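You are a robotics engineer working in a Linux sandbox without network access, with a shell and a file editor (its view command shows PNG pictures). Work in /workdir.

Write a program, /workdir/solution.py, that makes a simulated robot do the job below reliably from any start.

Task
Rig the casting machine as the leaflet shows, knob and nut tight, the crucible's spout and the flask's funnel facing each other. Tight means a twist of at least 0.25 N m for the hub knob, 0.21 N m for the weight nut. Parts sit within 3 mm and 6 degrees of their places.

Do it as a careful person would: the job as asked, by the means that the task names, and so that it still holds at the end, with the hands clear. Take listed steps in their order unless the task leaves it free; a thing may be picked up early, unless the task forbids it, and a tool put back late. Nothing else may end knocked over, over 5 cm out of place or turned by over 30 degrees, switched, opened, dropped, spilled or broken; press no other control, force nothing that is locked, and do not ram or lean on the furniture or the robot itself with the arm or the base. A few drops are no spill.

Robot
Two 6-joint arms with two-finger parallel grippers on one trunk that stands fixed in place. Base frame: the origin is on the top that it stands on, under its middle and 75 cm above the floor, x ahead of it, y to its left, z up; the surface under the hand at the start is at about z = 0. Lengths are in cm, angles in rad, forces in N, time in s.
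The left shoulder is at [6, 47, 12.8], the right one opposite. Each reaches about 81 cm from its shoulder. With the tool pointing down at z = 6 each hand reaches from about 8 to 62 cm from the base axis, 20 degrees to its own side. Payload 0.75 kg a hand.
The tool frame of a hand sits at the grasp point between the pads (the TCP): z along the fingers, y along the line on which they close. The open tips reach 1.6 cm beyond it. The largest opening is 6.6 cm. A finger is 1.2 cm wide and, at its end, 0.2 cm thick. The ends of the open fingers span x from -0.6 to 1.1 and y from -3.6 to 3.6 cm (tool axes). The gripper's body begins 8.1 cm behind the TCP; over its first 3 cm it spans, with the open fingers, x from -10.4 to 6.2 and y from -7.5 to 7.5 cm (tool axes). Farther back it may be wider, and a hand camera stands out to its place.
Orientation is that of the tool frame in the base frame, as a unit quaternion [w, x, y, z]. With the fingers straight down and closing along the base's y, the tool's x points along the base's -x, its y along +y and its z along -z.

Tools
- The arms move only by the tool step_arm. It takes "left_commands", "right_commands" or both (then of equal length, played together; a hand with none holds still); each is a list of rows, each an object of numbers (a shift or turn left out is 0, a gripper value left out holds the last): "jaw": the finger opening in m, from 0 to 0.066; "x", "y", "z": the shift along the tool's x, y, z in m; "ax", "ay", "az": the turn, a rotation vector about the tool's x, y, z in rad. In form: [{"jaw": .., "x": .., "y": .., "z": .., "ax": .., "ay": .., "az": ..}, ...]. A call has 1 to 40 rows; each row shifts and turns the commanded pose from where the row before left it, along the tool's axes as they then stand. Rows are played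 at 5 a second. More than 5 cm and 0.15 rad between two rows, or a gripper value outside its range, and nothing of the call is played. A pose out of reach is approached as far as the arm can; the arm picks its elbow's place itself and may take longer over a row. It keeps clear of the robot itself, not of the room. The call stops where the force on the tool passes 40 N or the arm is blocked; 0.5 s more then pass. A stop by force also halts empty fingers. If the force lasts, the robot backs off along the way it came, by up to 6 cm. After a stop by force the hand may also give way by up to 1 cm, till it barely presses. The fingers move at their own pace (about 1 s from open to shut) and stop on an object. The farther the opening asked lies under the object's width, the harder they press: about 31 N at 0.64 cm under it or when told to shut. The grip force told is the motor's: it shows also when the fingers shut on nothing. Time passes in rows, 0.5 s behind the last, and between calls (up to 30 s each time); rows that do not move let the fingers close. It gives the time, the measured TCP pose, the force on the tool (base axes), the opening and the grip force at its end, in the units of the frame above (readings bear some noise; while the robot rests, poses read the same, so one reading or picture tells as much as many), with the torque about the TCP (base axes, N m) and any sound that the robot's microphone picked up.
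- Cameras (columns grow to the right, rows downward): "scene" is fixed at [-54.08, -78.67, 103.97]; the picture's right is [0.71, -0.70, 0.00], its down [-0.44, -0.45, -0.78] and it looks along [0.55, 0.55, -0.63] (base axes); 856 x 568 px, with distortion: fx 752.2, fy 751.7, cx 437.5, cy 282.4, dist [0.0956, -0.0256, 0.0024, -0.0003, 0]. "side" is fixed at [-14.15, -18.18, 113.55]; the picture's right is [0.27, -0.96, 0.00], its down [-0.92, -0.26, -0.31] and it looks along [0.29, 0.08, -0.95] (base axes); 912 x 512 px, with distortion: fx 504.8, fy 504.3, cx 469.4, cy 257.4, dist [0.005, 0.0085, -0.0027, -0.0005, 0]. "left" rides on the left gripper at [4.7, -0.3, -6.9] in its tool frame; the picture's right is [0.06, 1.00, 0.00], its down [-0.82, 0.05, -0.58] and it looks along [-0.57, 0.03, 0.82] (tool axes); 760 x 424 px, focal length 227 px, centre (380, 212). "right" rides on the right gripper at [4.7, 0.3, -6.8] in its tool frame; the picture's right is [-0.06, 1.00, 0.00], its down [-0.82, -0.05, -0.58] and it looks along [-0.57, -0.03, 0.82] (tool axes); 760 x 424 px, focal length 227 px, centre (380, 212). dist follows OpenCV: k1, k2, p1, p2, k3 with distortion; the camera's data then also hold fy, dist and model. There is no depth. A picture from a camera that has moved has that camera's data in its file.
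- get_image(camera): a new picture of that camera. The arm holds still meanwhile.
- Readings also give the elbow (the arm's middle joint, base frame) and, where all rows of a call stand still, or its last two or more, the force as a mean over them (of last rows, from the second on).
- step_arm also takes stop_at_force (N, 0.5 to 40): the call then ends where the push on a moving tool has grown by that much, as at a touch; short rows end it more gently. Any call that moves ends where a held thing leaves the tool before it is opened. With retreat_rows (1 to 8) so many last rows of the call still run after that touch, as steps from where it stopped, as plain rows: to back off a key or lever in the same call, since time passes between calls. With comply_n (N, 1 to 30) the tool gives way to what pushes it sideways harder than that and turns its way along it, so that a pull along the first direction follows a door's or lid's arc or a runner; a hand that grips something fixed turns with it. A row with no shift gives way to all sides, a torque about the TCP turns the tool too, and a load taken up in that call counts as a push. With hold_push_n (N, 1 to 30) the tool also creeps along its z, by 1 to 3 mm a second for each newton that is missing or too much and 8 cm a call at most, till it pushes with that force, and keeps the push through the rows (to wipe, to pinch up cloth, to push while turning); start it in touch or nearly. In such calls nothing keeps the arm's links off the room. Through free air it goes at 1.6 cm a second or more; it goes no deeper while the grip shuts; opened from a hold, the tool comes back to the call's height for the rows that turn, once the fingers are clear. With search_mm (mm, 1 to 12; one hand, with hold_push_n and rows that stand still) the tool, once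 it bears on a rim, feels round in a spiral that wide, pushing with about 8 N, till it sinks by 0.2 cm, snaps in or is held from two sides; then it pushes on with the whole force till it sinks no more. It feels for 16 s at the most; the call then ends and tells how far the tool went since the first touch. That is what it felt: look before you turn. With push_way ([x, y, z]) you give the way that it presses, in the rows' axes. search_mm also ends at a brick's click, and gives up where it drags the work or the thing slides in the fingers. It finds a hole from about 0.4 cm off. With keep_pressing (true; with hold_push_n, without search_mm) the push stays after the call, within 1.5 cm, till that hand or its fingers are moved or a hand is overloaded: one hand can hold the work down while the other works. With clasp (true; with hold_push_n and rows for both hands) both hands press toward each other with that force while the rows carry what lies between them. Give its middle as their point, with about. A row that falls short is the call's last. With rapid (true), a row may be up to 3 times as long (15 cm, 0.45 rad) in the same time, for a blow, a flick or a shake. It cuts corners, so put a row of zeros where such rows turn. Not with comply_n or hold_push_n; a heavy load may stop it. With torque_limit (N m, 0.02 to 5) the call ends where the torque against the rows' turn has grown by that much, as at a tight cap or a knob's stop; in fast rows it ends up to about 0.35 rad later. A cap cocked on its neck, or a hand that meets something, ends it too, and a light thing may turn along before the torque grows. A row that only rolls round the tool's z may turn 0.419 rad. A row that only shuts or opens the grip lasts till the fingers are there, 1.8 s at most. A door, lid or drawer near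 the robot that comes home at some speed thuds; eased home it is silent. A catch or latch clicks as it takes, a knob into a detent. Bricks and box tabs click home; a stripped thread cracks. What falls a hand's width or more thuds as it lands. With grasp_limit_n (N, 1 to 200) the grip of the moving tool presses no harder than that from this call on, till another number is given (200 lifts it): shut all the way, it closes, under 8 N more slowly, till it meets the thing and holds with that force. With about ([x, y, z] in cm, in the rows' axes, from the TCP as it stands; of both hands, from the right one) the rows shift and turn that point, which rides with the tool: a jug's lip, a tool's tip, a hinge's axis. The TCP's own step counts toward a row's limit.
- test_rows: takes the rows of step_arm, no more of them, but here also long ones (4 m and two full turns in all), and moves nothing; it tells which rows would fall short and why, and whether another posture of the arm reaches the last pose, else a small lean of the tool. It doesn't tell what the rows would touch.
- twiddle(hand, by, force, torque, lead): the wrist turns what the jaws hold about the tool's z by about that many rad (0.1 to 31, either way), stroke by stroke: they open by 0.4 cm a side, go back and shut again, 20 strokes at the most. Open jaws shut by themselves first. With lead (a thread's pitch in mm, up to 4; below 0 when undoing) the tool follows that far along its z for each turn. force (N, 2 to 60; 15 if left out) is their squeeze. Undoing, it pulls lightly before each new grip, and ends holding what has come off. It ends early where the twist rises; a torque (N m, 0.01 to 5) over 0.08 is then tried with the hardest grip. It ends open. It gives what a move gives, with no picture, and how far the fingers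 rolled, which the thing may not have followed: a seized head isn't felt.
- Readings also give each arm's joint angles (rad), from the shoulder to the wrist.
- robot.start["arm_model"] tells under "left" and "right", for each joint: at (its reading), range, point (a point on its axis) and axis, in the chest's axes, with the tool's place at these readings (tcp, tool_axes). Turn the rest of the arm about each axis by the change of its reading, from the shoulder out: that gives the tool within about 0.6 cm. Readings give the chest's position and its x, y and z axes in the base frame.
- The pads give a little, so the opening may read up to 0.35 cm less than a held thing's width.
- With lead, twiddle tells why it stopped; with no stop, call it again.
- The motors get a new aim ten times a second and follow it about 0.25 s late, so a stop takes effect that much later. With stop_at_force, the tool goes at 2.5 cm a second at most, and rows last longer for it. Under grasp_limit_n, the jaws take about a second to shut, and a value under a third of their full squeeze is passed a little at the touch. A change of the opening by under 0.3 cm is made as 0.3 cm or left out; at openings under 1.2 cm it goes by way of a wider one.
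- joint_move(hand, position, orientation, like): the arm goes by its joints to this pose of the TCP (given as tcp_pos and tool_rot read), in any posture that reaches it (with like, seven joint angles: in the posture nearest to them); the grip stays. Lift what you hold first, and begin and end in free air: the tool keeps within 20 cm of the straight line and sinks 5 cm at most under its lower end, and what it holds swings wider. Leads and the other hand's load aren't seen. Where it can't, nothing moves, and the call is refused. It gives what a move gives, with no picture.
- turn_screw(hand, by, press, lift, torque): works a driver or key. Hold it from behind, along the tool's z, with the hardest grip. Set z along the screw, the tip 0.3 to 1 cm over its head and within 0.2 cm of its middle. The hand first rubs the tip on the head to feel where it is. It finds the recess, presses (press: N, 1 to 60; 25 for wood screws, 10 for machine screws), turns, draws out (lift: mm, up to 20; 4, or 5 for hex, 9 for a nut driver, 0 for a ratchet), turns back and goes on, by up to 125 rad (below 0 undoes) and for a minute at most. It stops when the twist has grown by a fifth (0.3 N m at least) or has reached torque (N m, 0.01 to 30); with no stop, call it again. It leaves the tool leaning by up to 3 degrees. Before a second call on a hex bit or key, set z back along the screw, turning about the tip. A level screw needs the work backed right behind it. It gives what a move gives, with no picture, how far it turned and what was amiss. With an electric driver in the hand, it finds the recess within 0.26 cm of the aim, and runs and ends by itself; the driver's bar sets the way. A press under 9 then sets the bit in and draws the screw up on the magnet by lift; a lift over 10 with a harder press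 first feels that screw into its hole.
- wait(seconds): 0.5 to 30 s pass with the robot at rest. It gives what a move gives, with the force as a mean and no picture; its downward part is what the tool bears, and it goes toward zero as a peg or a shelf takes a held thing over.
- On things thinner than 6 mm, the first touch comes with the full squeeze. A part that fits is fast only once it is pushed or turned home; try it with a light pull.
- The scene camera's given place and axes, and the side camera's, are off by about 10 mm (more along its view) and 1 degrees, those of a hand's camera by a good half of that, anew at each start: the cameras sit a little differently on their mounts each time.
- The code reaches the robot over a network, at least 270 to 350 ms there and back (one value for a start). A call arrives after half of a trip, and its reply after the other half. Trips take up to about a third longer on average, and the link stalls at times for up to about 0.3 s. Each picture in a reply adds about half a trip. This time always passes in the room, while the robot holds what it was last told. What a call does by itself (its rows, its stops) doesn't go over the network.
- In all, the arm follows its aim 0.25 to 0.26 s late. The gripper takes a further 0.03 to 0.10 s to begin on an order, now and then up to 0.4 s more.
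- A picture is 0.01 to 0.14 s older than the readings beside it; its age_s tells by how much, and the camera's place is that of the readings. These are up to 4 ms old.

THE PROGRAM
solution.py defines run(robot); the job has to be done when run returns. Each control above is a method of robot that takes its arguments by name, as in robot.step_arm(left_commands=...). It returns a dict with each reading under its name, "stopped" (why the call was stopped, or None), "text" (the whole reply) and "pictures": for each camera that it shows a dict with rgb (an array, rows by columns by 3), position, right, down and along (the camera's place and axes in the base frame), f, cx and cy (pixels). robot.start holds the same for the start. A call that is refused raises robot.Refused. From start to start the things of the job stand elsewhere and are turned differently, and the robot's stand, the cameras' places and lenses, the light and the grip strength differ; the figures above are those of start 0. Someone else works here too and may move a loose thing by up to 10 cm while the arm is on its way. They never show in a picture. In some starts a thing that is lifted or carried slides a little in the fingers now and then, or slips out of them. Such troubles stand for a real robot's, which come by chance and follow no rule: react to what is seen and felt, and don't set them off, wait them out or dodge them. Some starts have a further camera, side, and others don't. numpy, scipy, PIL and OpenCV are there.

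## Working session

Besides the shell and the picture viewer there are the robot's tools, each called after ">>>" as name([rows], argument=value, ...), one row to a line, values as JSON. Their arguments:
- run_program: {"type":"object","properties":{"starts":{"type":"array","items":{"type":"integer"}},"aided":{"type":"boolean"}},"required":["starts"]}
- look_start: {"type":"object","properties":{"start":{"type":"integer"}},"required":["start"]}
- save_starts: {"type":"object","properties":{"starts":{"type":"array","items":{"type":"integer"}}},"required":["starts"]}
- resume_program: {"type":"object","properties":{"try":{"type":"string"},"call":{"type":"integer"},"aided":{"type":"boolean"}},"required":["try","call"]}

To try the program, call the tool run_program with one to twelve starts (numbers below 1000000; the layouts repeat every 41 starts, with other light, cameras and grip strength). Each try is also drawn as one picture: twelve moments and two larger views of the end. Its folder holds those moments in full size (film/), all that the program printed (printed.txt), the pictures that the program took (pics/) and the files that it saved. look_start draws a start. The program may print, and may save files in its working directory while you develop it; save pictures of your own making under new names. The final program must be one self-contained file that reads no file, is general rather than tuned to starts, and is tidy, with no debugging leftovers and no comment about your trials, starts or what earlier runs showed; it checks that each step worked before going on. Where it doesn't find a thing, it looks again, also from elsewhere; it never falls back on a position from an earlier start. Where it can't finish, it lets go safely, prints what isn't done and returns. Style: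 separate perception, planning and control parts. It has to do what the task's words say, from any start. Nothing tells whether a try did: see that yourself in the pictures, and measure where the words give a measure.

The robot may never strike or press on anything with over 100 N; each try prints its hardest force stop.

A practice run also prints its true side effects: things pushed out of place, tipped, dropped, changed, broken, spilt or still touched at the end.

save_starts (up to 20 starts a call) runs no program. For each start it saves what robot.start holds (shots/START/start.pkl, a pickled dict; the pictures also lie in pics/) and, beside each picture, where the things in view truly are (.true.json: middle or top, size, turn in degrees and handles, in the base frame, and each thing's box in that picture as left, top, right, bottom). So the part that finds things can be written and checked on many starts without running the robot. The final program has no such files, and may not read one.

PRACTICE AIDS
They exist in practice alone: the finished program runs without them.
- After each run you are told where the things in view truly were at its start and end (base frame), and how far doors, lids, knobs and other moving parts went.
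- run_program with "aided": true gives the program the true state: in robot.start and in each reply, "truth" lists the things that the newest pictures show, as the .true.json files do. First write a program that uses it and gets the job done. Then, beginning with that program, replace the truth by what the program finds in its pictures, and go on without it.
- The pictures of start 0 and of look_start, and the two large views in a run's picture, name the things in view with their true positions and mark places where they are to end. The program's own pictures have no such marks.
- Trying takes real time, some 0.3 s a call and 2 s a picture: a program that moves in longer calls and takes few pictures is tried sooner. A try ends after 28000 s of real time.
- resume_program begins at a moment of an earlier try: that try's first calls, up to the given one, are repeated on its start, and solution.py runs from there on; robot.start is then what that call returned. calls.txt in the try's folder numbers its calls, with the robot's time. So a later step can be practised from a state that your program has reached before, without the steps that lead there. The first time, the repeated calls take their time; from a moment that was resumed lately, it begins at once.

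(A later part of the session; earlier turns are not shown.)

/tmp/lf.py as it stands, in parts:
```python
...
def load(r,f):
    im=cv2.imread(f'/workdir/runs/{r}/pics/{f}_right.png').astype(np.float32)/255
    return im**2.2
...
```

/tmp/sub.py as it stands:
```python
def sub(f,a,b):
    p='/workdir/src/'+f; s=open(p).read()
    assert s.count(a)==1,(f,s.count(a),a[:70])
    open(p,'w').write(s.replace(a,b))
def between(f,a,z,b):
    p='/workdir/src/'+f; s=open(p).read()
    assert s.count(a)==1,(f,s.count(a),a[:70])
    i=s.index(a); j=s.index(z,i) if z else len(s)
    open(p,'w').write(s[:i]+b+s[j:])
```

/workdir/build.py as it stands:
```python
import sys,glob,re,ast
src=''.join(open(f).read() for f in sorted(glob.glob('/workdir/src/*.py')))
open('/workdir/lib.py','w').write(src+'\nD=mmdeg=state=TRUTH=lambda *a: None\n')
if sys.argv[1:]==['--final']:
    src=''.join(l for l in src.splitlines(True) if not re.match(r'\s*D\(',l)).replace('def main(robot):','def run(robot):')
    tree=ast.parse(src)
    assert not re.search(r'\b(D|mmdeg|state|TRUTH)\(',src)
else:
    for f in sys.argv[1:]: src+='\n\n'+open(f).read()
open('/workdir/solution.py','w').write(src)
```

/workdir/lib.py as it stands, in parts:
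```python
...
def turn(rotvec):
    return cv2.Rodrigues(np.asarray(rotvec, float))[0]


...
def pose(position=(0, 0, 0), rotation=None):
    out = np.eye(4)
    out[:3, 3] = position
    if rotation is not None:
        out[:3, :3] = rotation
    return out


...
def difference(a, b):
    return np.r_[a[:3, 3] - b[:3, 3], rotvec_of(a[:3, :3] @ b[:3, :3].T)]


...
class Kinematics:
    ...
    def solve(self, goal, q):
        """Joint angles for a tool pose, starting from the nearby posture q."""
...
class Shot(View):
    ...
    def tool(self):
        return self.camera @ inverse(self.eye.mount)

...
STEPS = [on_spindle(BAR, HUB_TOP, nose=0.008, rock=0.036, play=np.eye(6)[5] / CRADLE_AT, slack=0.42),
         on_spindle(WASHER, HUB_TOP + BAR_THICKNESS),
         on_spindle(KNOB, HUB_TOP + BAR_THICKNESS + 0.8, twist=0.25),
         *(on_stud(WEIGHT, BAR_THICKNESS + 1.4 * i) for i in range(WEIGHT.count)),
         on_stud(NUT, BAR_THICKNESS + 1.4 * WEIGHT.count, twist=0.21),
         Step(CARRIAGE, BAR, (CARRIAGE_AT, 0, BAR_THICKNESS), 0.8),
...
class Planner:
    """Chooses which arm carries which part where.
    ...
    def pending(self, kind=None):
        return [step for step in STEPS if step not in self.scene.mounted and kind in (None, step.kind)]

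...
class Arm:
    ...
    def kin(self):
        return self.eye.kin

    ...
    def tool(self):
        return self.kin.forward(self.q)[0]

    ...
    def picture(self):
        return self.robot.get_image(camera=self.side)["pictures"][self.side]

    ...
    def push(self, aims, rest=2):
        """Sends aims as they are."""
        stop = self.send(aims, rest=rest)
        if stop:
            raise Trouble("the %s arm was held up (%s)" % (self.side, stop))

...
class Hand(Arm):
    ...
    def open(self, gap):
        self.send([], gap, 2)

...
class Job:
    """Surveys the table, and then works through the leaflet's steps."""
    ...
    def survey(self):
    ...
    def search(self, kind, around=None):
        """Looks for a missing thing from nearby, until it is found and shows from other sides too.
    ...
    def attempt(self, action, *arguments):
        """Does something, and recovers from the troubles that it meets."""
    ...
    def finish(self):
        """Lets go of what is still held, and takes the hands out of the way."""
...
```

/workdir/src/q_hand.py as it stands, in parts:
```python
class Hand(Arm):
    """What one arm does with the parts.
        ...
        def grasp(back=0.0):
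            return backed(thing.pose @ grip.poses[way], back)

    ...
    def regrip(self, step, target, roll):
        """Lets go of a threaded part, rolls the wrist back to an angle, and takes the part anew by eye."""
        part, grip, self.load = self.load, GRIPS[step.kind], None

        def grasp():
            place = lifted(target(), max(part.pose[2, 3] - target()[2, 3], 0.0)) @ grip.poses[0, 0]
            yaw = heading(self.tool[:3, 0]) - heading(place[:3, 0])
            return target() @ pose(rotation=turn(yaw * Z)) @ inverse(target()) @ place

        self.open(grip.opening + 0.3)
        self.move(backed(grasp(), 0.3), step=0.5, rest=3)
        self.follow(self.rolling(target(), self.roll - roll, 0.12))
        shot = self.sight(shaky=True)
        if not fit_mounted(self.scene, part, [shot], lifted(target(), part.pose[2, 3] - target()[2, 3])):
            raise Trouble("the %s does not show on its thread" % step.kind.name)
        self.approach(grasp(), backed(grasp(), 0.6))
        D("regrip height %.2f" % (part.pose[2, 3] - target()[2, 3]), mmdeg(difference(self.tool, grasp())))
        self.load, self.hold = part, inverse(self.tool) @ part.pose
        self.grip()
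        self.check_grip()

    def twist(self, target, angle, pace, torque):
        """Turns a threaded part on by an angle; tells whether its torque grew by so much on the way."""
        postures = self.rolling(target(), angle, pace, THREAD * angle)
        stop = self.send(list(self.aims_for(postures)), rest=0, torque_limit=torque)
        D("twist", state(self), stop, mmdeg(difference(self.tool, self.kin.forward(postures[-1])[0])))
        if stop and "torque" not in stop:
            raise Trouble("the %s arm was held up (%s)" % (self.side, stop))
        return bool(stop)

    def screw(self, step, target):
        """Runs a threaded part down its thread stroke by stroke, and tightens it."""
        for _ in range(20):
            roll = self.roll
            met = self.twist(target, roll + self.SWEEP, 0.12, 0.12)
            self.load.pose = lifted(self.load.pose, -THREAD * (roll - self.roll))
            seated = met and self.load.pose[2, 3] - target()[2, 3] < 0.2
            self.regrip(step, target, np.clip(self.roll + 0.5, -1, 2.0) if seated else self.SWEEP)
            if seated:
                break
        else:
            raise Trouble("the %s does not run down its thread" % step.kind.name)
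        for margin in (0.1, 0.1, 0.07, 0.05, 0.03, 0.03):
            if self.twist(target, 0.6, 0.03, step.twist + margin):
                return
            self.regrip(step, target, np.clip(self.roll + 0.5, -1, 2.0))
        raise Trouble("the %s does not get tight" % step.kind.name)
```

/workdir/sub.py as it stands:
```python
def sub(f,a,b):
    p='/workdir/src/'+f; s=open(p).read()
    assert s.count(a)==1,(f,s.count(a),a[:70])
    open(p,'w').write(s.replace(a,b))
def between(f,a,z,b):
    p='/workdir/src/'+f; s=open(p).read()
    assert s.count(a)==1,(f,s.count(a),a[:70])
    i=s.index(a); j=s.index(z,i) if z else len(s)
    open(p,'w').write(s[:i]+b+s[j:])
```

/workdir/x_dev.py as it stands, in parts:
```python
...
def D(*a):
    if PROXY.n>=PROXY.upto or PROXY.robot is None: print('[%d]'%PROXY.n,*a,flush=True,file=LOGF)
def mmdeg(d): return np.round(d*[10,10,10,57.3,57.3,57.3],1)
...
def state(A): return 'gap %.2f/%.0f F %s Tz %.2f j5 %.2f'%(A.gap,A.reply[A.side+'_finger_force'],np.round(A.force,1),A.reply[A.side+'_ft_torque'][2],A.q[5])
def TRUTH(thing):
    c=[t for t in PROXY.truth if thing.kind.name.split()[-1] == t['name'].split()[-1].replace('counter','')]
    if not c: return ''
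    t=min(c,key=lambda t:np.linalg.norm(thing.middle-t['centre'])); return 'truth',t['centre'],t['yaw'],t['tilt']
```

```bash
cd /workdir && python3 - <<'E'
import re,glob
for d in sorted(glob.glob('runs/048_*')):
    print(d)
    cur=None
    for l in open(d+'/log.txt'):
        if 'MEAS stop' in l:
            if cur: print('   ',' '.join(cur))
            print('  ',l.strip()[:100]); cur=[]
        elif 'MEAS' in l:
            m=re.search(r'(-?\d\.\d\d) (-?[\d.]+) \[.*\] (\S+)',l)
            if not cur: q0=float(m[2]); y0=float(m[3])
            cur.append('%s/%d/%d'%(m[1].replace('0.','.'),q0-float(m[2]),(y0-float(m[3])+180)%360-180))
    print('   ',' '.join(cur))
E
grep -n "TROUBLE\|=====" runs/048_start157/log.txt runs/048_start154/log.txt runs/048_start155/log.txt runs/047_start158/log.txt runs/047_start159/log.txt | grep -B1 TROUBLE | cut -c1-250
```

```text
runs/048_start153
   [278] MEAS stop hub knob gap 3.60/32 F [-0.7 -0.5  1.2] Tz 0.06 j5 -0.46
    .35/0/0 .45/1/1 .53/2/3 .54/3/4 .58/5/5 .65/6/7 .69/8/8 .76/9/9 .74/10/10 .73/12/11 .76/13/11 .77/15/12 .75/16/12 .75/17/13 .74/19/13 .70/20/14 .76/22/14 .70/23/15 .72/24/15 .68/26/15 .70/27/16 .72/29/16
   [680] MEAS stop weight nut gap 2.89/33 F [-0.9 -0.1 -2. ] Tz -0.08 j5 -0.47
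    .27/0/0 .23/1/1 .22/2/1 .21/4/1 .19/5/1 .20/7/2 .21/8/2 .19/10/2 .11/11/2 .13/12/2 .05/14/2 .04/15/2 .04/17/2 -.02/19/2 -.09/20/2 -.09/22/1 -.07/23/1 .18/24/1 .26/25/2 .33/26/3 .38/28/4 .43/29/5
runs/048_start154
   [282] MEAS stop hub knob gap 3.62/21 F [-1.4  2.3  0.1] Tz 0.03 j5 1.37
    .38/0/0 .35/1/1 .36/2/1 .40/4/2 .36/5/2 .35/7/3 .36/8/3 .35/10/3 .34/11/4 .37/12/4 .29/14/4 .30/16/4 .25/17/4 .25/18/5 .24/20/5 .18/21/5 .19/23/5 .23/24/5 .21/26/5 .07/28/5 .05/29/5 .08/30/5
   [631] MEAS stop weight nut gap 2.72/21 F [ 0.4 -0.4  1.6] Tz -0.04 j5 1.03
    .29/0/0 .27/1/1 .27/3/1 .27/4/2 .25/5/2 .26/7/2 .19/8/2 .21/10/3 .28/11/3 .24/13/3 .21/14/3 .19/16/3 .21/17/3 .18/19/4 .17/20/4 .17/22/4 .14/23/4 .13/24/4 .09/26/4 .08/27/4 .04/28/4 .06/30/4
runs/048_start155
   [321] MEAS stop hub knob gap 3.60/19 F [ 0.6 -0.6  3.3] Tz -0.17 j5 1.65
    .23/0/0 .19/1/1 .17/3/1 .20/4/1 .18/5/1 .17/7/1 .06/8/1 .03/10/1 .00/11/1 .02/13/1 .06/14/1 .01/15/1 .13/17/1 .22/18/1 .25/19/1 .36/21/1 .35/22/2 .43/23/2 .40/25/3 .39/26/3 .43/28/4 .38/29/4
   [688] MEAS stop weight nut gap 2.73/19 F [ 0.  -0.3 -2.9] Tz 0.01 j5 -0.91
    .27/0/0 .24/1/0 .22/3/1 .22/4/1 .21/6/1 .18/7/2 .20/8/2 .21/10/2 .21/11/2 .20/12/3 .16/14/3 .20/16/3 .15/17/3 .13/18/3 .12/20/3 .15/21/3 .10/23/3 .08/24/3 .06/25/3 .03/27/3 .07/29/3 .06/30/3
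runs/048_start156
   [284] MEAS stop hub knob gap 3.89/31 F [-2.  -2.2 -2. ] Tz -0.08 j5 -1.81
    .38/0/0 -.20/0/0 -.15/1/0 -.04/2/0 -.10/4/0 -.05/5/0 -.10/7/0 -.21/8/0 -.25/9/-1 -.34/10/-2 -.25/12/-3 -.26/13/-5 -.25/15/-6 -.14/16/-8 -.15/18/-9 -.16/19/-11 -.14/21/-12 -.13/22/-13 -.13/24/-15 -.10/25/-17 -.12/27/-18 -.08/28/-19
   [641] MEAS stop weight nut gap 2.71/31 F [ 0.1 -1.5  2.3] Tz -0.16 j5 -0.32
    .31/0/0 .30/1/1 .36/2/2 .36/4/3 .41/5/5 .49/6/6 .43/8/7 .42/9/7 .43/11/8 .39/12/8 .48/13/9 .39/15/10 .39/16/10 .37/18/10 .36/19/11 .35/21/11 .34/22/11 .30/23/12 .32/25/12 .29/27/12 .30/28/12 .24/30/12
runs/048_start157
   [311] MEAS stop hub knob gap 3.75/33 F [-1.4  1.   1. ] Tz -0.09 j5 1.61
    .02/0/0 .10/1/0 .06/2/0 .05/4/0 .15/5/0 .14/6/0 .21/8/0 .23/9/0 .28/11/0 .38/12/0 .43/13/1 .45/15/2 .47/16/3 .56/17/4 .55/19/5 .62/20/6 .62/21/7 .64/23/8 .70/24/9 .72/26/10 .70/27/11 .78/28/11
   [757] MEAS stop weight nut gap 2.90/33 F [-0.3 -0.1 -1.8] Tz -0.05 j5 1.50
    .08/0/0 .02/1/0 .03/3/0 .02/4/0 -.05/5/0 -.08/7/0 .03/8/0 .21/9/0 .26/11/1 .28/12/2 .37/13/3 .36/15/4 .42/16/5 .40/17/6 .44/19/8 .54/20/9 .51/22/10 .51/23/11 .58/24/12 .56/26/13 .64/27/14 .57/28/15
runs/048_start2
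   [284] MEAS stop hub knob gap 3.59/23 F [-0.8 -0.4  1.6] Tz -0.40 j5 1.20
    .33/0/0 .42/1/1 .46/2/2 .49/3/3 .54/5/5 .54/6/6 .63/8/7 .63/9/8 .64/10/9 .68/12/10 .61/13/10 .67/15/11 .67/16/11 .67/17/12 .62/19/12 .64/20/13 .63/22/13 .61/23/14 .63/25/14 .56/26/14 .55/28/15 .53/29/15
   [614] MEAS stop weight nut gap 2.77/23 F [-0.5 -0.8 -2.7] Tz 0.05 j5 0.75
    .28/0/0 .29/1/1 .30/2/1 .28/4/1 .21/5/2 .24/7/2 .29/9/2 .23/10/2 .23/11/3 .21/13/3 .19/14/3 .22/15/3 .18/17/3 .18/19/3 .17/20/3 .14/21/3 .09/23/3 .11/24/3 .06/26/3 .08/27/3 .07/28/3 .04/30/3
runs/048_start157/log.txt:24:[36] ===== casting arm : casting arm cost 4.6 (1, 18, 12) 0.0 None [15.2   0.04  0.72] tilt 0.41
runs/048_start157/log.txt:102:[101] TROUBLE the right arm does not reach that far ['gap 6.60/0 F [-0.1 -0.4 -1.3] Tz 0.01 j5 0.09', 'gap 3.56/33 F [-3.5 -8.8 -3.4] Tz 0.01 j5 -0.39']
--
runs/048_start157/log.txt:452:[488] ===== weight : weight cost 29.2 (0, 2, 6) 4.974188368183839 None [27.74 -6.15  0.82] tilt 0.35
runs/048_start157/log.txt:456:[491] TROUBLE the left arm does not reach that far ['gap 5.80/0 F [-1.   4.7 -0.8] Tz -0.04 j5 2.87', 'gap 6.58/0 F [-1.3  0.1 -1.7] Tz 0.00 j5 0.11']
runs/048_start157/log.txt:457:[492] ===== weight : weight cost 30.1 (1, 2, 6) None [17.5   9.   -0.05] [27.84 -6.05  0.76] tilt 0.38
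runs/048_start157/log.txt:465:[501] TROUBLE the weight does not show in the fingers ['gap 6.60/0 F [-0.6  0.  -1.2] Tz 0.03 j5 0.13', 'gap 4.26/32 F [-0.1  0.1 -3.4] Tz 0.00 j5 -0.45']
runs/048_start157/log.txt:467:[504] TROUBLE the right arm was held up (stopped in row 4 (right hand): the force on the tool passed its limit at 40 N (the readings are from after the stop); the commanded pose is now the measured one) ['gap 6.60/0 F [-
runs/048_start157/log.txt:469:[507] TROUBLE the right arm was held up (stopped in row 4 (right hand): the held thing left the tool; the commanded pose is now the measured one) ['gap 6.60/0 F [-0.6  0.  -1.2] Tz 0.03 j5 0.13', 'gap 0.00/25 F [-0.3 -0.
runs/048_start157/log.txt:486:[527] ===== weight : weight cost 39.9 (1, 5, 12) 6.021385919380436 None [30.14 -8.07 -0.04] tilt 0.01
runs/048_start157/log.txt:540:[569] TROUBLE the right arm does not reach that far ['gap 6.60/0 F [ 0.1  0.  -1.4] Tz -0.01 j5 0.15', 'gap 4.21/32 F [-3.  -6.7  2. ] Tz -0.02 j5 -0.29']
--
runs/048_start154/log.txt:24:[36] ===== casting arm : casting arm cost 2.6 (1, 0, 0) 0.0 None [ 20.15 -15.65  -0.05] tilt 0.00
runs/048_start154/log.txt:77:[82] TROUBLE the right arm does not reach that far ['gap 6.59/0 F [ 0.2 -0.4 -1.2] Tz 0.04 j5 0.09', 'gap 3.58/21 F [-4.9 -6.1 -0.9] Tz 0.13 j5 2.55']
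--
runs/048_start154/log.txt:277:[336] ===== weight : weight cost 0.4 (0, 0, 19) 4.4505895925855405 None [45.85 23.38  1.04] tilt 0.01
runs/048_start154/log.txt:358:[410] TROUBLE the machine does not show ['gap 4.22/21 F [1.4 0.5 4.3] Tz -0.01 j5 2.46', 'gap 6.59/0 F [ 0.   0.3 -1.3] Tz -0.01 j5 0.08']
--
runs/048_start155/log.txt:477:[513] ===== weight : weight cost 5.0 (0, 4, 22) 6.021385919380436 None [ 9.44 34.55 -0.09] tilt 0.00
runs/048_start155/log.txt:481:[518] TROUBLE the left arm was held up (out of reach) ['gap 5.81/0 F [ 0.4 -0.5  0.6] Tz 0.02 j5 0.27', 'gap 6.60/0 F [-0.2  0.3 -1.2] Tz -0.01 j5 0.19']
--
runs/047_start158/log.txt:37:[53] ===== casting arm : casting arm cost 13.6 (1, 38, 0) 0.0 None [18.32 -1.22  0.59] tilt 0.35
runs/047_start158/log.txt:118:[121] TROUBLE the right arm does not reach that far ['gap 6.60/0 F [ 0.  -0.3 -1.2] Tz 0.04 j5 0.09', 'gap 3.56/31 F [ -6.6 -11.4  -4.4] Tz 0.06 j5 2.47']
--
runs/047_start159/log.txt:254:[290] ===== weight : weight cost 0.2 (0, 0, 23) 3.4033920413889427 None [25.67 39.68  1.1 ] tilt 0.00
runs/047_start159/log.txt:315:[344] TROUBLE the machine does not show ['gap 4.21/32 F [ 0.4 -1.7  2.7] Tz 0.04 j5 2.29', 'gap 6.60/0 F [ 0.1  0.1 -0.9] Tz -0.01 j5 0.15']
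```

```bash
cd /workdir && grep -n "twist\|regrip\|MEAS" runs/048_start156/log.txt | cut -c1-260 | head -48; grep -h "twist" runs/048_start153/log.txt runs/048_start155/log.txt | cut -c1-230
```

```text
218:[215] twist gap 3.86/31 F [ 0.6 -0.1 -1.4] Tz 0.07 j5 2.64  [-0.4 -0.1 -0.1  0.   0.1  0.4]
221:[221] regrip height 0.81 [-1.1 -0.4  1.4 -0.1 -0.2  0. ]
222:[224] twist gap 3.59/32 F [ 0.5  1.  -2.2] Tz 0.05 j5 2.63  [-0.2 -0.1 -0.2  0.2  0.3  0.4]
225:[230] regrip height 0.68 [-0.2 -0.5 -0.8 -0.2 -0.1  0. ]
226:[233] twist gap 3.78/31 F [ 4.2  3.8 -0.6] Tz 0.06 j5 2.64  [-0.3  0.   0.4  0.2  0.3  0.2]
229:[239] regrip height 0.56 [ 0.5 -0.6  1.9  0.1 -0.2  0. ]
230:[242] twist gap 3.89/31 F [ 2.1  3.  -1.6] Tz 0.06 j5 2.64  [-0.   0.6 -0.1  0.1  0.2  0. ]
233:[248] regrip height 0.46 [ 2.5  1.9  2.   0.7 -0.7  0. ]
234:[251] twist gap 3.74/30 F [3.1 5.5 1.3] Tz 0.06 j5 2.64  [-0.1  0.3  0.1  0.2  0.2  0.1]
237:[257] regrip height 0.30 [ 0.6  0.1  1.4  0.2 -0.3  0. ]
238:[260] twist gap 3.59/29 F [ 0.2  0.4 -4.1] Tz 0.07 j5 2.64  [-0.1  0.4  0.2 -0.1  0.2  0.3]
241:[266] regrip height 0.19 [ 0.4 -0.4 -0.6 -0.2 -0.2 -0. ]
242:[269] twist gap 3.82/31 F [3.8 4.1 0. ] Tz 0.12 j5 2.64  [ 0.   0.3  0.1  0.1  0.3 -0. ]
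245:[275] regrip height 0.07 [ 0.4  0.2  1.2  0.2 -0.2  0. ]
246:[277] twist gap 3.89/31 F [-0.9 -1.1 -1.3] Tz -0.20 j5 -1.92 stopped in row 7 (right hand): the torque grew by the amount asked; the commanded pose is now the measured one [ -3.1   5.3   1.2  -0.2   0.  -98.2]
249:[282] regrip height 0.04 [ 1.  -0.3  2.3  0.3 -0.3 -0. ]
250:[284] twist gap 3.89/31 F [-2.  -2.2 -2. ] Tz -0.08 j5 -1.81 stopped in row 8 (right hand): the torque grew by the amount asked; the commanded pose is now the measured one [-1.  -1.2 -0.1 -0.1  0.2 23.3]
251:[284] MEAS stop hub knob gap 3.89/31 F [-2.  -2.2 -2. ] Tz -0.08 j5 -1.81
254:[289] regrip height 0.02 [ 0.9 -0.2  2.1  0.1 -0.2 -0. ]
255:[292] MEAS hub knob 0.38 -114.2 [ 0. -2.  3.] 62.0
256:[294] MEAS hub knob -0.20 -114.2 [ 1. -1.  7.] 62.0
257:[296] MEAS hub knob -0.15 -115.5 [-0. -2.  6.] 62.0
258:[298] MEAS hub knob -0.04 -116.9 [ 0. -1.  4.] 62.0
259:[300] MEAS hub knob -0.10 -118.3 [ 1. -0.  5.] 62.0
260:[302] MEAS hub knob -0.05 -119.6 [2. 0. 8.] 62.0
261:[304] MEAS hub knob -0.10 -121.2 [2. 0. 8.] 62.0
262:[306] MEAS hub knob -0.21 -122.3 [-0. -0.  4.] 62.0
263:[308] MEAS hub knob -0.25 -123.9 [-0. -2.  6.] 63.0
264:[310] MEAS hub knob -0.34 -124.8 [-1. -1.  5.] 64.0
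265:[312] MEAS hub knob -0.25 -126.6 [ 0. -1.  6.] 65.0
266:[314] MEAS hub knob -0.26 -128.1 [-0. -1.  5.] 67.0
267:[316] MEAS hub knob -0.25 -129.6 [ 0. -0.  6.] 68.0
268:[318] MEAS hub knob -0.14 -131.0 [ 0. -0.  6.] 70.0
269:[320] MEAS hub knob -0.15 -132.6 [ 1. -1.  6.] 71.0
270:[322] MEAS hub knob -0.16 -134.0 [ 1. -1.  6.] 73.0
271:[324] MEAS hub knob -0.14 -135.7 [ 0. -2.  6.] 74.0
272:[326] MEAS hub knob -0.13 -136.8 [-1. -1.  5.] 75.0
273:[328] MEAS hub knob -0.13 -138.8 [ 0. -2.  6.] 77.0
274:[330] MEAS hub knob -0.10 -140.0 [ 1. -1.  6.] 79.0
275:[332] MEAS hub knob -0.12 -141.3 [ 0. -2.  6.] 80.0
276:[334] MEAS hub knob -0.08 -142.7 [ 0. -2.  6.] 81.0
539:[572] twist gap 2.90/31 F [ 2.9 -4.5  1.4] Tz 0.02 j5 -2.64  [-0.4 -0.3 -0.1 -0.1 -0.1 -0.2]
542:[578] regrip height 0.74 [-0.3 -0.4  1.2  0.1 -0.2  0. ]
543:[581] twist gap 2.69/31 F [ 4.  -2.6 -1.7] Tz 0.04 j5 -2.65  [ 0.1  0.1  0.1  0.4 -0.1 -0.2]
546:[587] regrip height 0.64 [ 0.4 -0.8  0.7 -0.5 -0.4  0. ]
547:[590] twist gap 2.83/31 F [ 2.1 -1.9 -2.2] Tz 0.07 j5 -2.64  [-0.2  0.3  0.3  0.4  0.1  0.1]
550:[596] regrip height 0.53 [-1.  -0.2  0.5 -0.2 -0.1  0. ]
551:[599] twist gap 2.90/31 F [ 0.9 -3.1  1.1] Tz 0.07 j5 -2.65  [-0.3  0.1 -0.   0.3  0.2 -0. ]
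[210] twist gap 3.57/33 F [ 0.2 -1.1 -2.3] Tz -0.09 j5 -1.23 stopped in row 23 (left hand): the torque grew by the amount asked; the commanded pose is now the measured one [ 0.5 -3.   0.3 -0.  -0.2 81.6]
[218] twist gap 3.60/32 F [ 2.6 -3.6 -1.7] Tz 0.08 j5 -2.64  [-0.8  0.3  0.5  0.5 -0.1  0. ]
[227] twist gap 3.84/33 F [ 1.6 -3.  -4. ] Tz 0.10 j5 -2.65  [-0.5  0.3  0.   0.3  0.1 -0.4]
[236] twist gap 3.88/33 F [ 0.8 -1.5 -0.9] Tz 0.07 j5 -2.64  [-0.5  0.2 -0.   0.3  0.1  0.2]
[245] twist gap 3.60/34 F [ 0.6 -1.   1. ] Tz 0.08 j5 -2.63  [-1.3  0.4  0.   0.3  0.2  0.4]
[254] twist gap 3.74/33 F [ 1.7 -2.2 -4.3] Tz 0.05 j5 -2.65  [ 0.   0.1 -0.  -0.   0.2  0.2]
[263] twist gap 3.88/34 F [ 0.7 -2.4 -3.9] Tz 0.09 j5 -2.64  [-0.6  0.1 -0.2  0.1  0.3  0.2]
[271] twist gap 3.84/33 F [ 1.1 -0.2 -1.7] Tz -0.14 j5 -0.72 stopped in row 30 (left hand): the torque grew by the amount asked; the commanded pose is now the measured one [  3.1  -4.4   0.4   0.4   0.2 110.7]
[278] twist gap 3.60/32 F [-0.7 -0.5  1.2] Tz 0.06 j5 -0.46 stopped in row 10 (left hand): the torque grew by the amount asked; the commanded pose is now the measured one [ 1.3 -0.4  0.2  0.3  0.3 20.5]
[604] twist gap 2.69/33 F [-5.5  5.3  1.1] Tz 0.07 j5 -2.66  [-0.9 -0.5  0.2  0.5  0.6 -0.4]
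[613] twist gap 2.82/32 F [-0.3 -0.9  1.7] Tz 0.10 j5 -2.64  [-0.1 -0.   0.6  0.4  0.  -0.1]
[622] twist gap 2.89/33 F [ 1.5 -1.1 -0.3] Tz 0.03 j5 -2.65  [ 0.1  0.1  0.4  0.1  0.  -0.2]
[631] twist gap 2.69/32 F [ 2.7 -3.4 -0.5] Tz 0.07 j5 -2.65  [ 0.4  0.4 -0.   0.1 -0.  -0.3]
[640] twist gap 2.82/33 F [ 1.6 -2.1 -0.5] Tz 0.07 j5 -2.64  [ 0.2  0.3  0.5 -0.1 -0.3  0.3]
[649] twist gap 2.89/33 F [ 1.9 -1.4 -1.4] Tz 0.08 j5 -2.65  [ 0.2  0.   0.4  0.2  0.3 -0.1]
[658] twist gap 2.69/33 F [ 2.8 -3.7 -0.8] Tz 0.04 j5 -2.64  [-0.8  0.6  0.5 -0.   0.1  0.2]
[666] twist gap 2.82/33 F [-0.6  0.6 -2.6] Tz -0.06 j5 -0.81 stopped in row 31 (left hand): the torque grew by the amount asked; the commanded pose is now the measured one [  3.7  -3.7   0.6   0.9  -0.7 104.4]
[673] twist gap 2.69/34 F [ 2.  -1.3 -2.1] Tz 0.29 j5 -0.89  [ 0.2 -0.2  0.3  0.3  0.2  0.6]
[680] twist gap 2.89/33 F [-0.9 -0.1 -2. ] Tz -0.08 j5 -0.47 stopped in row 4 (left hand): the torque grew by the amount asked; the commanded pose is now the measured one [ 1.5  0.2  0.1  0.   0.1 29.5]
[252] twist gap 3.67/20 F [ 3.8 -4.3  0.9] Tz 0.08 j5 -2.63  [ 1.6  0.8  0.7  0.2 -0.4  0.6]
[261] twist gap 3.87/20 F [ 1.3 -1.2 -2.2] Tz 0.07 j5 -2.64  [-0.1  0.8 -0.1  0.   0.1  0.4]
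[270] twist gap 3.87/19 F [ 1.8 -1.8 -0.2] Tz 0.09 j5 -2.64  [-0.4  0.6 -0.3  0.4 -0.1  0.3]
[279] twist gap 3.61/20 F [ 2.2 -3.6  0.7] Tz 0.09 j5 -2.64  [-0.6  0.4  0.1  0.3  0.   0.3]
[288] twist gap 3.82/20 F [ 1.1 -1.2 -2.2] Tz 0.06 j5 -2.64  [-0.3  0.4  0.1  0.1  0.   0.1]
[297] twist gap 3.90/20 F [ 1.9 -3.3 -4.3] Tz 0.08 j5 -2.64  [-0.6  0.4 -0.   0.1 -0.3  0.3]
[306] twist gap 3.61/20 F [-1.8  2.2 -0.5] Tz 0.10 j5 -2.63  [-2.   1.2  0.3  0.6  0.3  0.5]
[314] twist gap 3.81/19 F [ 0.6  0.1 -1.9] Tz -0.09 j5 1.63 stopped in row 10 (left hand): the torque grew by the amount asked; the commanded pose is now the measured one [   4.4    0.7    1.1   -0.8    0.  -114.3]
[321] twist gap 3.60/19 F [ 0.6 -0.6  3.3] Tz -0.17 j5 1.65 stopped in row 14 (left hand): the torque grew by the amount asked; the commanded pose is now the measured one [-1.3 -0.4 -0.5 -0.1  0.  14.1]
[612] twist gap 2.72/19 F [ 1.7 -0.4 -1.6] Tz 0.03 j5 -2.62  [ 0.8 -0.2  0.1 -0.2 -0.   0.4]
[621] twist gap 2.87/20 F [ 2.4 -2.   0. ] Tz 0.08 j5 -2.65  [ 0.   0.3  0.4 -0.2  0.1  0. ]
[630] twist gap 2.92/20 F [ 1.7 -2.6 -0.1] Tz 0.01 j5 -2.64  [ 0.4  0.5  0.2 -0.1  0.3  0.3]
[639] twist gap 2.70/20 F [ 3.1 -4.1 -2.5] Tz 0.05 j5 -2.65  [ 0.5  0.   0.4 -0.1 -0.1 -0. ]
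[648] twist gap 2.83/20 F [ 0.9 -1.9  0.3] Tz 0.06 j5 -2.65  [-0.   0.   0.1 -0.   0.2 -0. ]
[657] twist gap 2.92/20 F [ 1.1 -2.5 -3.1] Tz 0.06 j5 -2.64  [-0.4  0.1  0.2 -0.   0.   0.3]
[666] twist gap 2.70/21 F [ 1.1 -0.1 -0.8] Tz 0.08 j5 -2.64  [0.3 0.  0.1 0.2 0.  0.3]
[674] twist gap 2.83/20 F [-0.7  0.  -1.4] Tz -0.05 j5 -0.75 stopped in row 30 (left hand): the torque grew by the amount asked; the commanded pose is now the measured one [  3.6  -3.8   0.3   0.8   0.5 108.7]
[681] twist gap 2.72/20 F [ 2.2 -2.2 -3.4] Tz 0.33 j5 -0.85  [ 0.5 -0.5 -0.4 -0.2 -0.   0.5]
[688] twist gap 2.73/19 F [ 0.  -0.3 -2.9] Tz 0.01 j5 -0.91 stopped in row 21 (left hand): the torque grew by the amount asked; the commanded pose is now the measured one [ 0.3  1.2 -0.3 -0.1 -0.   2.3]
```

```bash
cd /workdir && python3 - <<'E'
import pickle,glob,re,collections
for d in sorted(glob.glob('runs/048_*')):
    f=open(d+'/record.pkl','rb'); pickle.load(f); n=0; out=[]
    while True:
        try: name,kw,r=pickle.load(f)
        except EOFError: break
        n+=1
        for k in r:
            if 'sound' in k or 'heard' in k: out.append((n,r[k]))
        m=re.search(r'.*(crack|thud|click|sound).*',r.get('text',''))
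        if m: out.append((n,m[0][:80]))
    print(d,out[:6])
E
sed -n 66,80p runs/048_start154/log.txt | cut -c1-170; sed -n 108,120p runs/047_start158/log.txt | cut -c1-170;  sed -n 530,541p runs/048_start157/log.txt | cut -c1-170; echo; sed -n 350,362p runs/048_start154/log.txt | cut -c1-200; sed -n 307,318p runs/047_start159/log.txt | cut -c1-200
```

```text
runs/048_start153 []
runs/048_start154 []
runs/048_start155 []
runs/048_start156 []
runs/048_start157 []
runs/048_start2 []
[74]   machine 0.73 [(224, 0.68)] [-0.  -0.2  0.3  0.1 -0.   0. ] 
[74] lowered [ 0.2  0.5 16.1  0.7 -0.  -0.2] gap 3.58/21 F [1.3 0.5 1.5] Tz 0.06 j5 2.53
[75]   wobble 0.08 [ 0.4  0.2 -0.5 -0.9 -1.9 -0.2] gap 3.58/21 F [-3.4 -5.8 -3.2] Tz 0.00 j5 2.55
[76]   wobble 0.16 [-0.1  0.3 -0.6 -0.9  1.7 -0.1] gap 3.58/21 F [ 1.2  0.  -5.2] Tz -0.02 j5 2.53
[77]   wobble 0.24 [ 0.2  0.4 -1.   2.3  0.2  0.2] gap 3.58/21 F [0.8 1.7 1.1] Tz 0.08 j5 2.52
[78]   wobble 0.32 [ 0.3  0.3 -1.8 -0.9 -1.9 -0.2] gap 3.58/21 F [-4.5 -7.1 -1.2] Tz 0.09 j5 2.55
[79]   wobble 0.40 [-0.   0.2 -2.  -1.   1.7  0.2] gap 3.58/21 F [-0.1  0.6  1.5] Tz 0.07 j5 2.52
[80]   wobble 0.48 [ 0.2  0.4 -1.9  2.2 -0.2 -0. ] gap 3.58/21 F [0.3 2.2 2.3] Tz 0.03 j5 2.53
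[81]   wobble 0.56 [ 0.4  0.5 -2.9 -0.6 -2.3 -0. ] gap 3.58/21 F [-4.9 -6.1 -0.9] Tz 0.13 j5 2.55
[82]   held sup 0.32 n 315 [ 0.2  0.1 -0.5  0.   1.3  0. ] moved 0.77 n 316 [-0.  -0.1 -3.2  0.1  5.7 -0.1]
[82]   machine 0.73 [(216, 0.63)] [ 0.2  0.4 -0.1 -0.1 -0.1 -0. ] 
[82] TROUBLE the right arm does not reach that far ['gap 6.59/0 F [ 0.2 -0.4 -1.2] Tz 0.04 j5 0.09', 'gap 3.58/21 F [-4.9 -6.1 -0.9] Tz 0.13 j5 2.55']
[86] ===== casting arm : casting arm cost 0.2 (1, 1, 12) 0.0 None [37.56  1.34  7.76] tilt 0.09
[86] route 0.00 34 [37.26 -4.35 16.52]
[88]   loose casting arm sup 0.83 cov 1.00 n 318 [ 0.1 -0.1  0.6  1.1 -0.2  0.1]
[115]   wobble 0.32 [-0.2  0.1 -1.6 -1.2  2.3  0.1] gap 3.56/31 F [-6.6 -9.2 -2.8] Tz 0.13 j5 2.44
[116]   wobble 0.40 [ 0.4 -0.4 -2.7 -1.6 -1.6 -0.2] gap 3.56/31 F [-1.1 -1.6 -0.5] Tz 0.14 j5 2.47
[117]   held sup 0.26 n 288 [-0.1  0.2 -0.1  0.4  0.7  0.1] moved 0.78 n 341 [ 0.4 -0.3 -3.1  1.7  6.2 -0.2]
[117]   machine 0.74 [(185, 0.72)] [-0.1  0.2  0.2 -0.  -0.   0.2] 
[118]   press 0.40 behind 0.34 [ 0.4  0.2 -0.6  0.   0.1 -0.3] gap 3.56/31 F [-5.2 -7.6  1.2] Tz 0.05 j5 2.48
[119]   press 0.80 behind 0.47 [ 0.3 -0.3 -3.3 -0.2 -0.  -0.2] gap 3.56/31 F [-2.7 -5.1  7.2] Tz 0.10 j5 2.48
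[120]   held sup 0.20 n 339 [-0.2  0.3 -0.2  0.3  0.4  0.2] moved 0.77 n 301 [-0.1 -0.1 -3.4  0.4  6.4 -0.3]
[120]   machine 0.77 [(171, 0.72)] [ 0.2  0.2  0.1  0.1 -0.1  0.1] 
[120] lowered [ 0.4  0.1 16.2  5.7  0.5 -0.4] gap 3.56/31 F [-2.7 -5.1  7.2] Tz 0.10 j5 2.48
[121]   wobble 0.08 [ 0.7 -0.1 -0.7 -1.5 -1.7 -0.2] gap 3.56/31 F [ -6.6 -11.4  -4.4] Tz 0.06 j5 2.47
[121] TROUBLE the right arm does not reach that far ['gap 6.60/0 F [ 0.  -0.3 -1.2] Tz 0.04 j5 0.09', 'gap 3.56/31 F [ -6.6 -11.4  -4.4] Tz 0.06 j5 2.47']
[124] ===== casting arm : casting arm cost 0.0 (1, 0, 12) 0.0 None [37.65 -3.18  7.75] tilt 0.04
[124] route 0.00 34 [37.43 -5.48 17.14]
[566]   steer [-0.   0.6  0.4] gap 4.21/33 F [-0.8 -2.1 -1.7] Tz -0.01 j5 -0.25
[567]   held sup 0.75 n 179 [-0.  -0.   0.   0.   0.1 -0. ] moved 0.75 n 179 [-0.1 -0.   0.1  0.   0.1  0. ]
[567]   machine 0.00 [] [-0. -0. -0. -0. -0. -0.] [0. 0. 0. 0. 0. 0.]
[567]   machine 0.65 [(116, 0.46), (174, 0.49)] [-0.4 -0.6  0.1 -0.1  0.3 -0. ] [0. 0. 0. 0. 0. 0.]
[567] entered [-0.1 -0.1 -4.2 -1.5 -1.   0.7] gap 4.21/33 F [-0.8 -2.1 -1.7] Tz -0.01 j5 -0.25
[568]   press 0.40 behind 0.23 [-0.   2.  -1.7 -0.1 -0.5  0.6] gap 4.21/32 F [-3.  -6.7  2. ] Tz -0.02 j5 -0.29
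[569]   held sup 0.53 n 179 [ 0.5  0.   0.1 -0.   1.9 -0. ] moved 0.75 n 180 [ 0.9  0.1 -0.4 -0.1  3.3  0. ]
[569]   machine 0.00 [] [-0. -0.  0. -0. -0.  0.] [0. 0. 0. 0. 0. 0.]
[569]   machine 0.65 [(115, 0.48), (177, 0.48)] [-0.1  0.2  0.2  0.1  0.1 -0. ] [0. 0. 0. 0. 0. 0.]
[569] lowered [-0.3  1.1 21.2 -3.4  0.4  0.7] gap 4.21/32 F [-3.  -6.7  2. ] Tz -0.02 j5 -0.29
[569] TROUBLE the right arm does not reach that far ['gap 6.60/0 F [ 0.1  0.  -1.4] Tz -0.01 j5 0.15', 'gap 4.21/32 F [-3.  -6.7  2. ] Tz -0.02 j5 -0.29']
[573] ===== weight : weight cost 0.0 (0, 0, 18) -0.24722649109088599 None [28.07 12.9  12.5 ] tilt 0.05

[405]   press 4.40 behind 0.23 [  0.   -0.4 -41.7  -0.1  -0.4  -0.1] gap 4.22/22 F [ 2.2 -0.4 -0.1] Tz -0.06 j5 2.45
[406]   press 4.70 behind 0.26 [  0.1  -0.5 -44.4  -0.1  -0.4  -0.1] gap 4.22/21 F [ 2.2 -0.8  0.2] Tz -0.02 j5 2.45
[407]   press 5.00 behind 0.24 [ -0.   -0.4 -47.6  -0.1  -0.4  -0.1] gap 4.22/21 F [ 2.3 -0.4 -0.2] Tz -0.02 j5 2.46
[408]   press 5.30 behind 0.31 [ -0.1  -0.5 -49.9  -0.2  -0.4  -0.1] gap 4.22/20 F [ 2.  -0.2  0. ] Tz 0.02 j5 2.46
[409]   press 5.60 behind 0.50 [ -0.1  -0.6 -51.   -0.3  -0.4  -0.1] gap 4.22/21 F [1.4 0.5 4.3] Tz -0.01 j5 2.46
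[410]   held sup 0.68 n 184 [-0.1  0.  -0.3  0.  -0.9  0. ] moved 0.70 n 186 [-0.1  0.  -0.4  0.5 -1.2 -0.1]
[410]   machine 0.34 [(30, 0.63)] [ 0.2 -0.  -0.1  0.  -0.   0. ] [ 0.  0.  0.  0. -0.  0.]
[410]   machine 0.34 [(30, 0.63)] [ 0.2 -0.1 -0.1  0.  -0.   0. ] [ 0.  0.  0.  0. -0.  0.]
[410] TROUBLE the machine does not show ['gap 4.22/21 F [1.4 0.5 4.3] Tz -0.01 j5 2.46', 'gap 6.59/0 F [ 0.   0.3 -1.3] Tz -0.01 j5 0.08']
[414] route 0.10 28 [36.41 16.68 15.35]
[416]   machine 0.76 [(260, 0.74), (354, 0.73)] [ 0.  -0.4  0.2 -0.1 -0.1 -0.1] [-0.1  0.   0.   0.  -0.  -0.1]
[416]   mounted weight cov 1.00 [('0.80', 152, array([-0.5, -0.1, -0.2, -2.7, -0. ,  0. ])), ('0.81', 132, array([-0.7,  0.5,  0.4, -2. ,  0. , -0.1])), ('0.81', 128, array([-0.7,  0.5,  0.4, -1.9,  0
[416] placed weight [-0.5 -0.1 -0.2 -2.7 -0.  -0. ] ('truth', [37.4, 13.0, 8.1], -113.0, 0)
[339]   press 4.10 behind 0.06 [ -0.5   0.1 -40.4  -0.2   0.    0.8] gap 4.21/32 F [ 0.5 -1.8 -0.2] Tz 0.03 j5 2.29
[340]   press 4.40 behind 0.11 [ -0.8   0.1 -42.9  -0.2   0.    0.8] gap 4.21/32 F [ 0.2 -2.2 -0.1] Tz 0.00 j5 2.29
[341]   press 4.70 behind 0.11 [ -0.4   0.2 -45.9  -0.2   0.    0.9] gap 4.21/32 F [ 0.9 -2.  -0.1] Tz 0.01 j5 2.29
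[342]   press 5.00 behind 0.12 [ -0.4  -0.1 -48.8  -0.3  -0.    0.7] gap 4.21/33 F [ 0.3 -2.  -0.2] Tz 0.04 j5 2.29
[343]   press 5.30 behind 0.15 [ -0.5  -0.  -51.5  -0.3  -0.1   0.8] gap 4.21/32 F [ 0.4 -1.7  2.7] Tz 0.04 j5 2.29
[344]   held sup 0.63 n 188 [ 0.1 -0.1 -0.1 -0.2 -0.3 -0. ] moved 0.63 n 183 [ 0.1 -0.1 -0.2 -1.5 -0.6 -0.1]
[344]   machine 0.36 [(30, 0.47)] [ 0.3 -0.4 -0.  -0.  -0.   0. ] [ 0.  0.  0. -0.  0. -0.]
[344]   machine 0.36 [(30, 0.47)] [ 0.3 -0.4 -0.  -0.  -0.   0. ] [ 0.  0.  0. -0.  0. -0.]
[344] TROUBLE the machine does not show ['gap 4.21/32 F [ 0.4 -1.7  2.7] Tz 0.04 j5 2.29', 'gap 6.60/0 F [ 0.1  0.1 -0.9] Tz -0.01 j5 0.15']
[348] route 0.00 46 [41.93 18.74 15.38]
[351]   machine 0.79 [(260, 0.6), (138, 0.57)] [ 0.5 -0.5 -0.1  0.  -0.3 -0.1] [ 0. -0. -0.  0. -0. -0.]
[351]   mounted weight cov 1.00 [('0.75', 156, array([ 0.6,  0.1,  0.3, -2.9, -0.2,  0. ])), ('0.75', 156, array([ 0.5,  0.1,  0.3, -2.9, -0.2,  0. ])), ('0.75', 152, array([ 0.3,  0.1, -0. , -2.8,  0
```

```bash
cd /workdir && cat src/b2_kinematics.py
```

```text
class Kinematics:
    """One arm's chain of six turning joints, from the model that the robot gives."""

    JOINTS = [0, 1, 3, 4, 5, 6]
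    STRETCH, FOLD, SWING, BEND, ROLL = 59.6, 17.0, (-1.0, 1.333), (0.3, 2.12), 2.93

    def __init__(self, start, side):
        model = start["arm_model"][side]
        chest = pose(start["chest position"], np.array(start["chest axes"]).T)
        self.rest = np.array(model["at"])[self.JOINTS]
        self.points = apply(chest, np.array(model["point"])[self.JOINTS])
        self.axes = unit(np.array(model["axis"])[self.JOINTS] @ chest[:3, :3].T)
        self.tool = chest @ pose(model["tcp"], Rotation.from_matrix(np.array(model["tool_axes"]).T).as_matrix())
        self.shoulder = self.points[1]
        self.upper, self.fore, self.hand = np.linalg.norm(np.diff([*self.points[[1, 2, 4]], self.tool[:3, 3]], axis=0), axis=1)

    def corrected(self, errors):
        """This chain with six offsets of its joints, a shift and a lean of its foot, and a misplaced tool."""
        foot = nudged(pose(self.shoulder), np.r_[errors[6:11], 0]) @ pose(-self.shoulder)
        true = copy.copy(self)
        true.rest, true.points, true.axes = self.rest - errors[:6], apply(foot, self.points), self.axes @ foot[:3, :3].T
        true.tool = foot @ self.tool @ nudged(np.eye(4), errors[11:])
        true.shoulder = true.points[1]
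        return true

    def forward(self, q):
        """The tool's pose and the Jacobian at joint angles q."""
        t = np.eye(4)
        axes, points = [], []
        for axis, point, change in zip(self.axes, self.points, q - self.rest):
            axes.append(t[:3, :3] @ axis)
            points.append(apply(t, point))
            r = turn(axis * change)
            t = t @ pose(point - r @ point, r)
        t = t @ self.tool
        return t, np.vstack([np.cross(axes, t[:3, 3] - np.array(points)).T, np.array(axes).T])

    def solve(self, goal, q):
        """Joint angles for a tool pose, starting from the nearby posture q."""
        q = np.array(q, float)
        for _ in range(25):
            t, jacobian = self.forward(q)
            error = np.r_[goal[:3, 3] - t[:3, 3], rotvec_of(goal[:3, :3] @ t[:3, :3].T)]
            if np.abs(error).max() < 1e-5:
                break
            q += np.clip(np.linalg.solve(jacobian.T @ jacobian + 1e-6 * np.eye(6), jacobian.T @ error), -0.2, 0.2)
        return q

    def wrist(self, tools):
        return tools[..., :3, 3] - self.hand * tools[..., :3, 2]

    def bearing(self, tool):
        return heading(self.wrist(tool) - self.shoulder)

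    @property
    def fences(self):
        """The normals of the two upright planes through the shoulder past which the arm would meet the robot's body."""
        inward = unit(np.cross(self.axes[0], self.points[4] - self.shoulder))
        return np.array([way * turn(self.axes[0] * (limit - self.rest[0])) @ inward for way, limit in zip((1, -1), self.SWING)])

    def wrist_angles(self, tools):
        """How far the hand is bent from the forearm, and how far it is rolled, for an array of poses."""
        to = self.wrist(tools) - self.shoulder
        span, out = np.linalg.norm(to, axis=-1), np.hypot(to[..., 0], to[..., 1])
        cosine = (span ** 2 + self.fore ** 2 - self.upper ** 2) / (2 * span * self.fore)
        slope = np.arctan2(out, to[..., 2]) + np.arccos(np.clip(cosine, -1, 1))
        forearm = unit(to * [1, 1, 0]) * np.sin(slope)[..., None] + Z * np.cos(slope)[..., None]
        x, y, z = np.moveaxis(np.einsum("...i,...ij->...j", forearm, tools[..., :3, :3]), -1, 0)
        return np.arccos(np.clip(z, -1, 1)), np.arctan2(-y, -x)

    def leeway(self, tools):
        """How far each pose lies inside the arm's reach; a tenth of a radian at the wrist counts as 1 cm."""
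        to, (bend, roll) = self.wrist(tools) - self.shoulder, self.wrist_angles(tools)
        return np.min([self.STRETCH - np.linalg.norm(to, axis=-1), np.hypot(to[..., 0], to[..., 1]) - self.FOLD,
                       (to @ self.fences.T).min(axis=-1), 10 * (bend - self.BEND[0]), 10 * (self.BEND[1] - bend),
                       10 * (self.ROLL - abs(roll))], axis=0)

    def roll(self, tool):
        """How far the tool is turned about the vertical from the arm's own plane."""
        wrist_roll = self.wrist_angles(tool)[1]
        return wrist_roll + wrap(yaw_and_lean(tool)[0] - self.bearing(tool) - wrist_roll)

    def path(self, start, goal, step, step_angle):
        """Poses along the straight line, with the wrist rolling the way that its range allows."""
        lean0, lean1 = yaw_and_lean(start)[1], yaw_and_lean(goal)[1]
        roll0, roll1 = self.roll(start), self.roll(goal)
        swept = abs(roll1 - roll0 + wrap(self.bearing(goal) - self.bearing(start))) + np.linalg.norm(lean1 - lean0)
        count = int(max(1, np.ceil(np.linalg.norm(goal[:3, 3] - start[:3, 3]) / step), np.ceil(swept / step_angle)))
        poses = []
        for s in np.arange(1, count + 1) / count:
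            position, lean = (1 - s) * start[:3, 3] + s * goal[:3, 3], (1 - s) * lean0 + s * lean1
            bearing = self.bearing(tool_pose(position, 0, lean))
            poses.append(tool_pose(position, bearing + (1 - s) * roll0 + s * roll1, lean))
        return poses
```

```bash
cd /workdir && cat > /tmp/e.py <<'E'
from sub import *
f='q_hand.py'
sub(f,'''        """Runs a threaded part down its thread stroke by stroke, and tightens it."""
''','''        """Runs a threaded part down its thread stroke by stroke, and tightens it with as much margin as the grip bears."""
''')
sub(f,'for margin in (0.1, 0.1, 0.07, 0.05, 0.03, 0.03):','for margin in (0.2, 0.2, 0.15, 0.1, 0.1, 0.07, 0.05, 0.03, 0.03):')
sub(f,'''mmdeg(difference(self.tool, grasp())))
        self.load, self.hold = part''','''mmdeg(difference(self.tool, grasp())), TRUTH(part))
        self.load, self.hold = part''')
sub(f,'D("twist", state(self), stop,','D("twist %.2f" % torque, state(self), stop[:18],')
E
./py /tmp/e.py; cat > x_tight.py <<'E'
_screw=Hand.screw
def screw(self,step,target):
    _screw(self,step,target)
    D('MEAS stop',step.kind.name,state(self))
    self.regrip(step,target,np.clip(self.roll-0.6,-2,1.5))
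    q=self.kin.solve(self.tool@pose(rotation=turn(-0.02*Z)),self.q); sg=np.sign(q[5]-self.q[5])
    for i in range(26):
        self.push([self.aim+sg*0.025*np.eye(6)[5]],rest=2)
        r=self.reply; Tz=r[self.side+'_ft_torque'][2]; F=self.force; q=-sg*self.q[5]
        self.picture()
        t=TRUTH(self.load)
        D('MEAS',step.kind.name,'%.2f'%Tz,'%.1f'%np.degrees(q),np.round(F,0),t[2] if t else None)
    self.regrip(step,target,self.SWEEP)
    _screw(self,step,target)
Hand.screw=screw
_pending=Planner.pending
def main(robot):
    job=Job(robot); job.survey()
    tries=0
    while STEPS[6] not in job.scene.mounted and tries<30:
        job.attempt(job.advance,job.planner.pending()[0]); tries+=1
    job.finish()
E
python3 build.py x_dev.py x_tight.py; for d in runs/04[3-7]_start*; do echo $d $(grep -h "closed" $d/log.txt | head -3 | sed 's/.*gap [0-9.]*\/\([0-9]*\).*/\1/'); done | awk '$2<=22 && $2>0'
```

```text
runs/043_start134 16 33 33
runs/047_start154 21 12 22
runs/047_start155 19 20 20
runs/047_start156 13 31 31
```

```bash
cd /workdir && for d in runs/03[6-9]_start* runs/04[0-7]_start*; do echo $d $(grep -h "twist" $d/log.txt | sed 's/.*gap [0-9.]*\/\([0-9]*\).*/\1/' | sort -n | awk '{a[NR]=$1} END{print a[int(NR/2)+1]}'); done | sort -k2 -n | awk '{printf "%s:%s ", substr($1,6),$2} END{print ""}' | cut -c1-1500
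```

```text
040_start113: 046_start0: 046_start1: 046_start2: 046_start3: 046_start4: 046_start5: 038_start98:20 047_start155:20 041_start120:21 042_start126:21 047_start154:21 041_start113:22 036_start63:23 039_start106:24 043_start135:24 044_start140:24 044_start141:24 037_start85:25 037_start88:25 039_start102:25 039_start104:25 040_start102:25 042_start125:25 037_start83:26 040_start111:26 041_start117:26 045_start149:26 039_start105:27 041_start116:27 044_start139:27 044_start143:27 045_start150:28 037_start86:29 038_start96:29 044_start137:29 039_start103:30 039_start107:30 040_start103:30 045_start152:30 039_start100:31 041_start119:31 042_start123:31 043_start123:31 047_start156:31 047_start158:31 038_start99:32 040_start110:32 044_start138:32 044_start142:32 045_start145:32 045_start146:32 045_start151:32 047_start151:32 036_start33:33 036_start35:33 036_start37:33 036_start38:33 036_start39:33 036_start48:33 036_start50:33 037_start82:33 037_start84:33 037_start87:33 037_start90:33 038_start92:33 038_start93:33 038_start94:33 038_start95:33 038_start97:33 039_start101:33 040_start108:33 040_start109:33 040_start112:33 041_start114:33 041_start115:33 041_start118:33 042_start121:33 042_start124:33 042_start127:33 042_start128:33 042_start129:33 043_start130:33 043_start131:33 043_start132:33 043_start133:33 043_start134:33 043_start136:33 044_start144:33 045_start147:33 045_start148:33 047_start153:33 047_start157:33 047_start159:33 
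```

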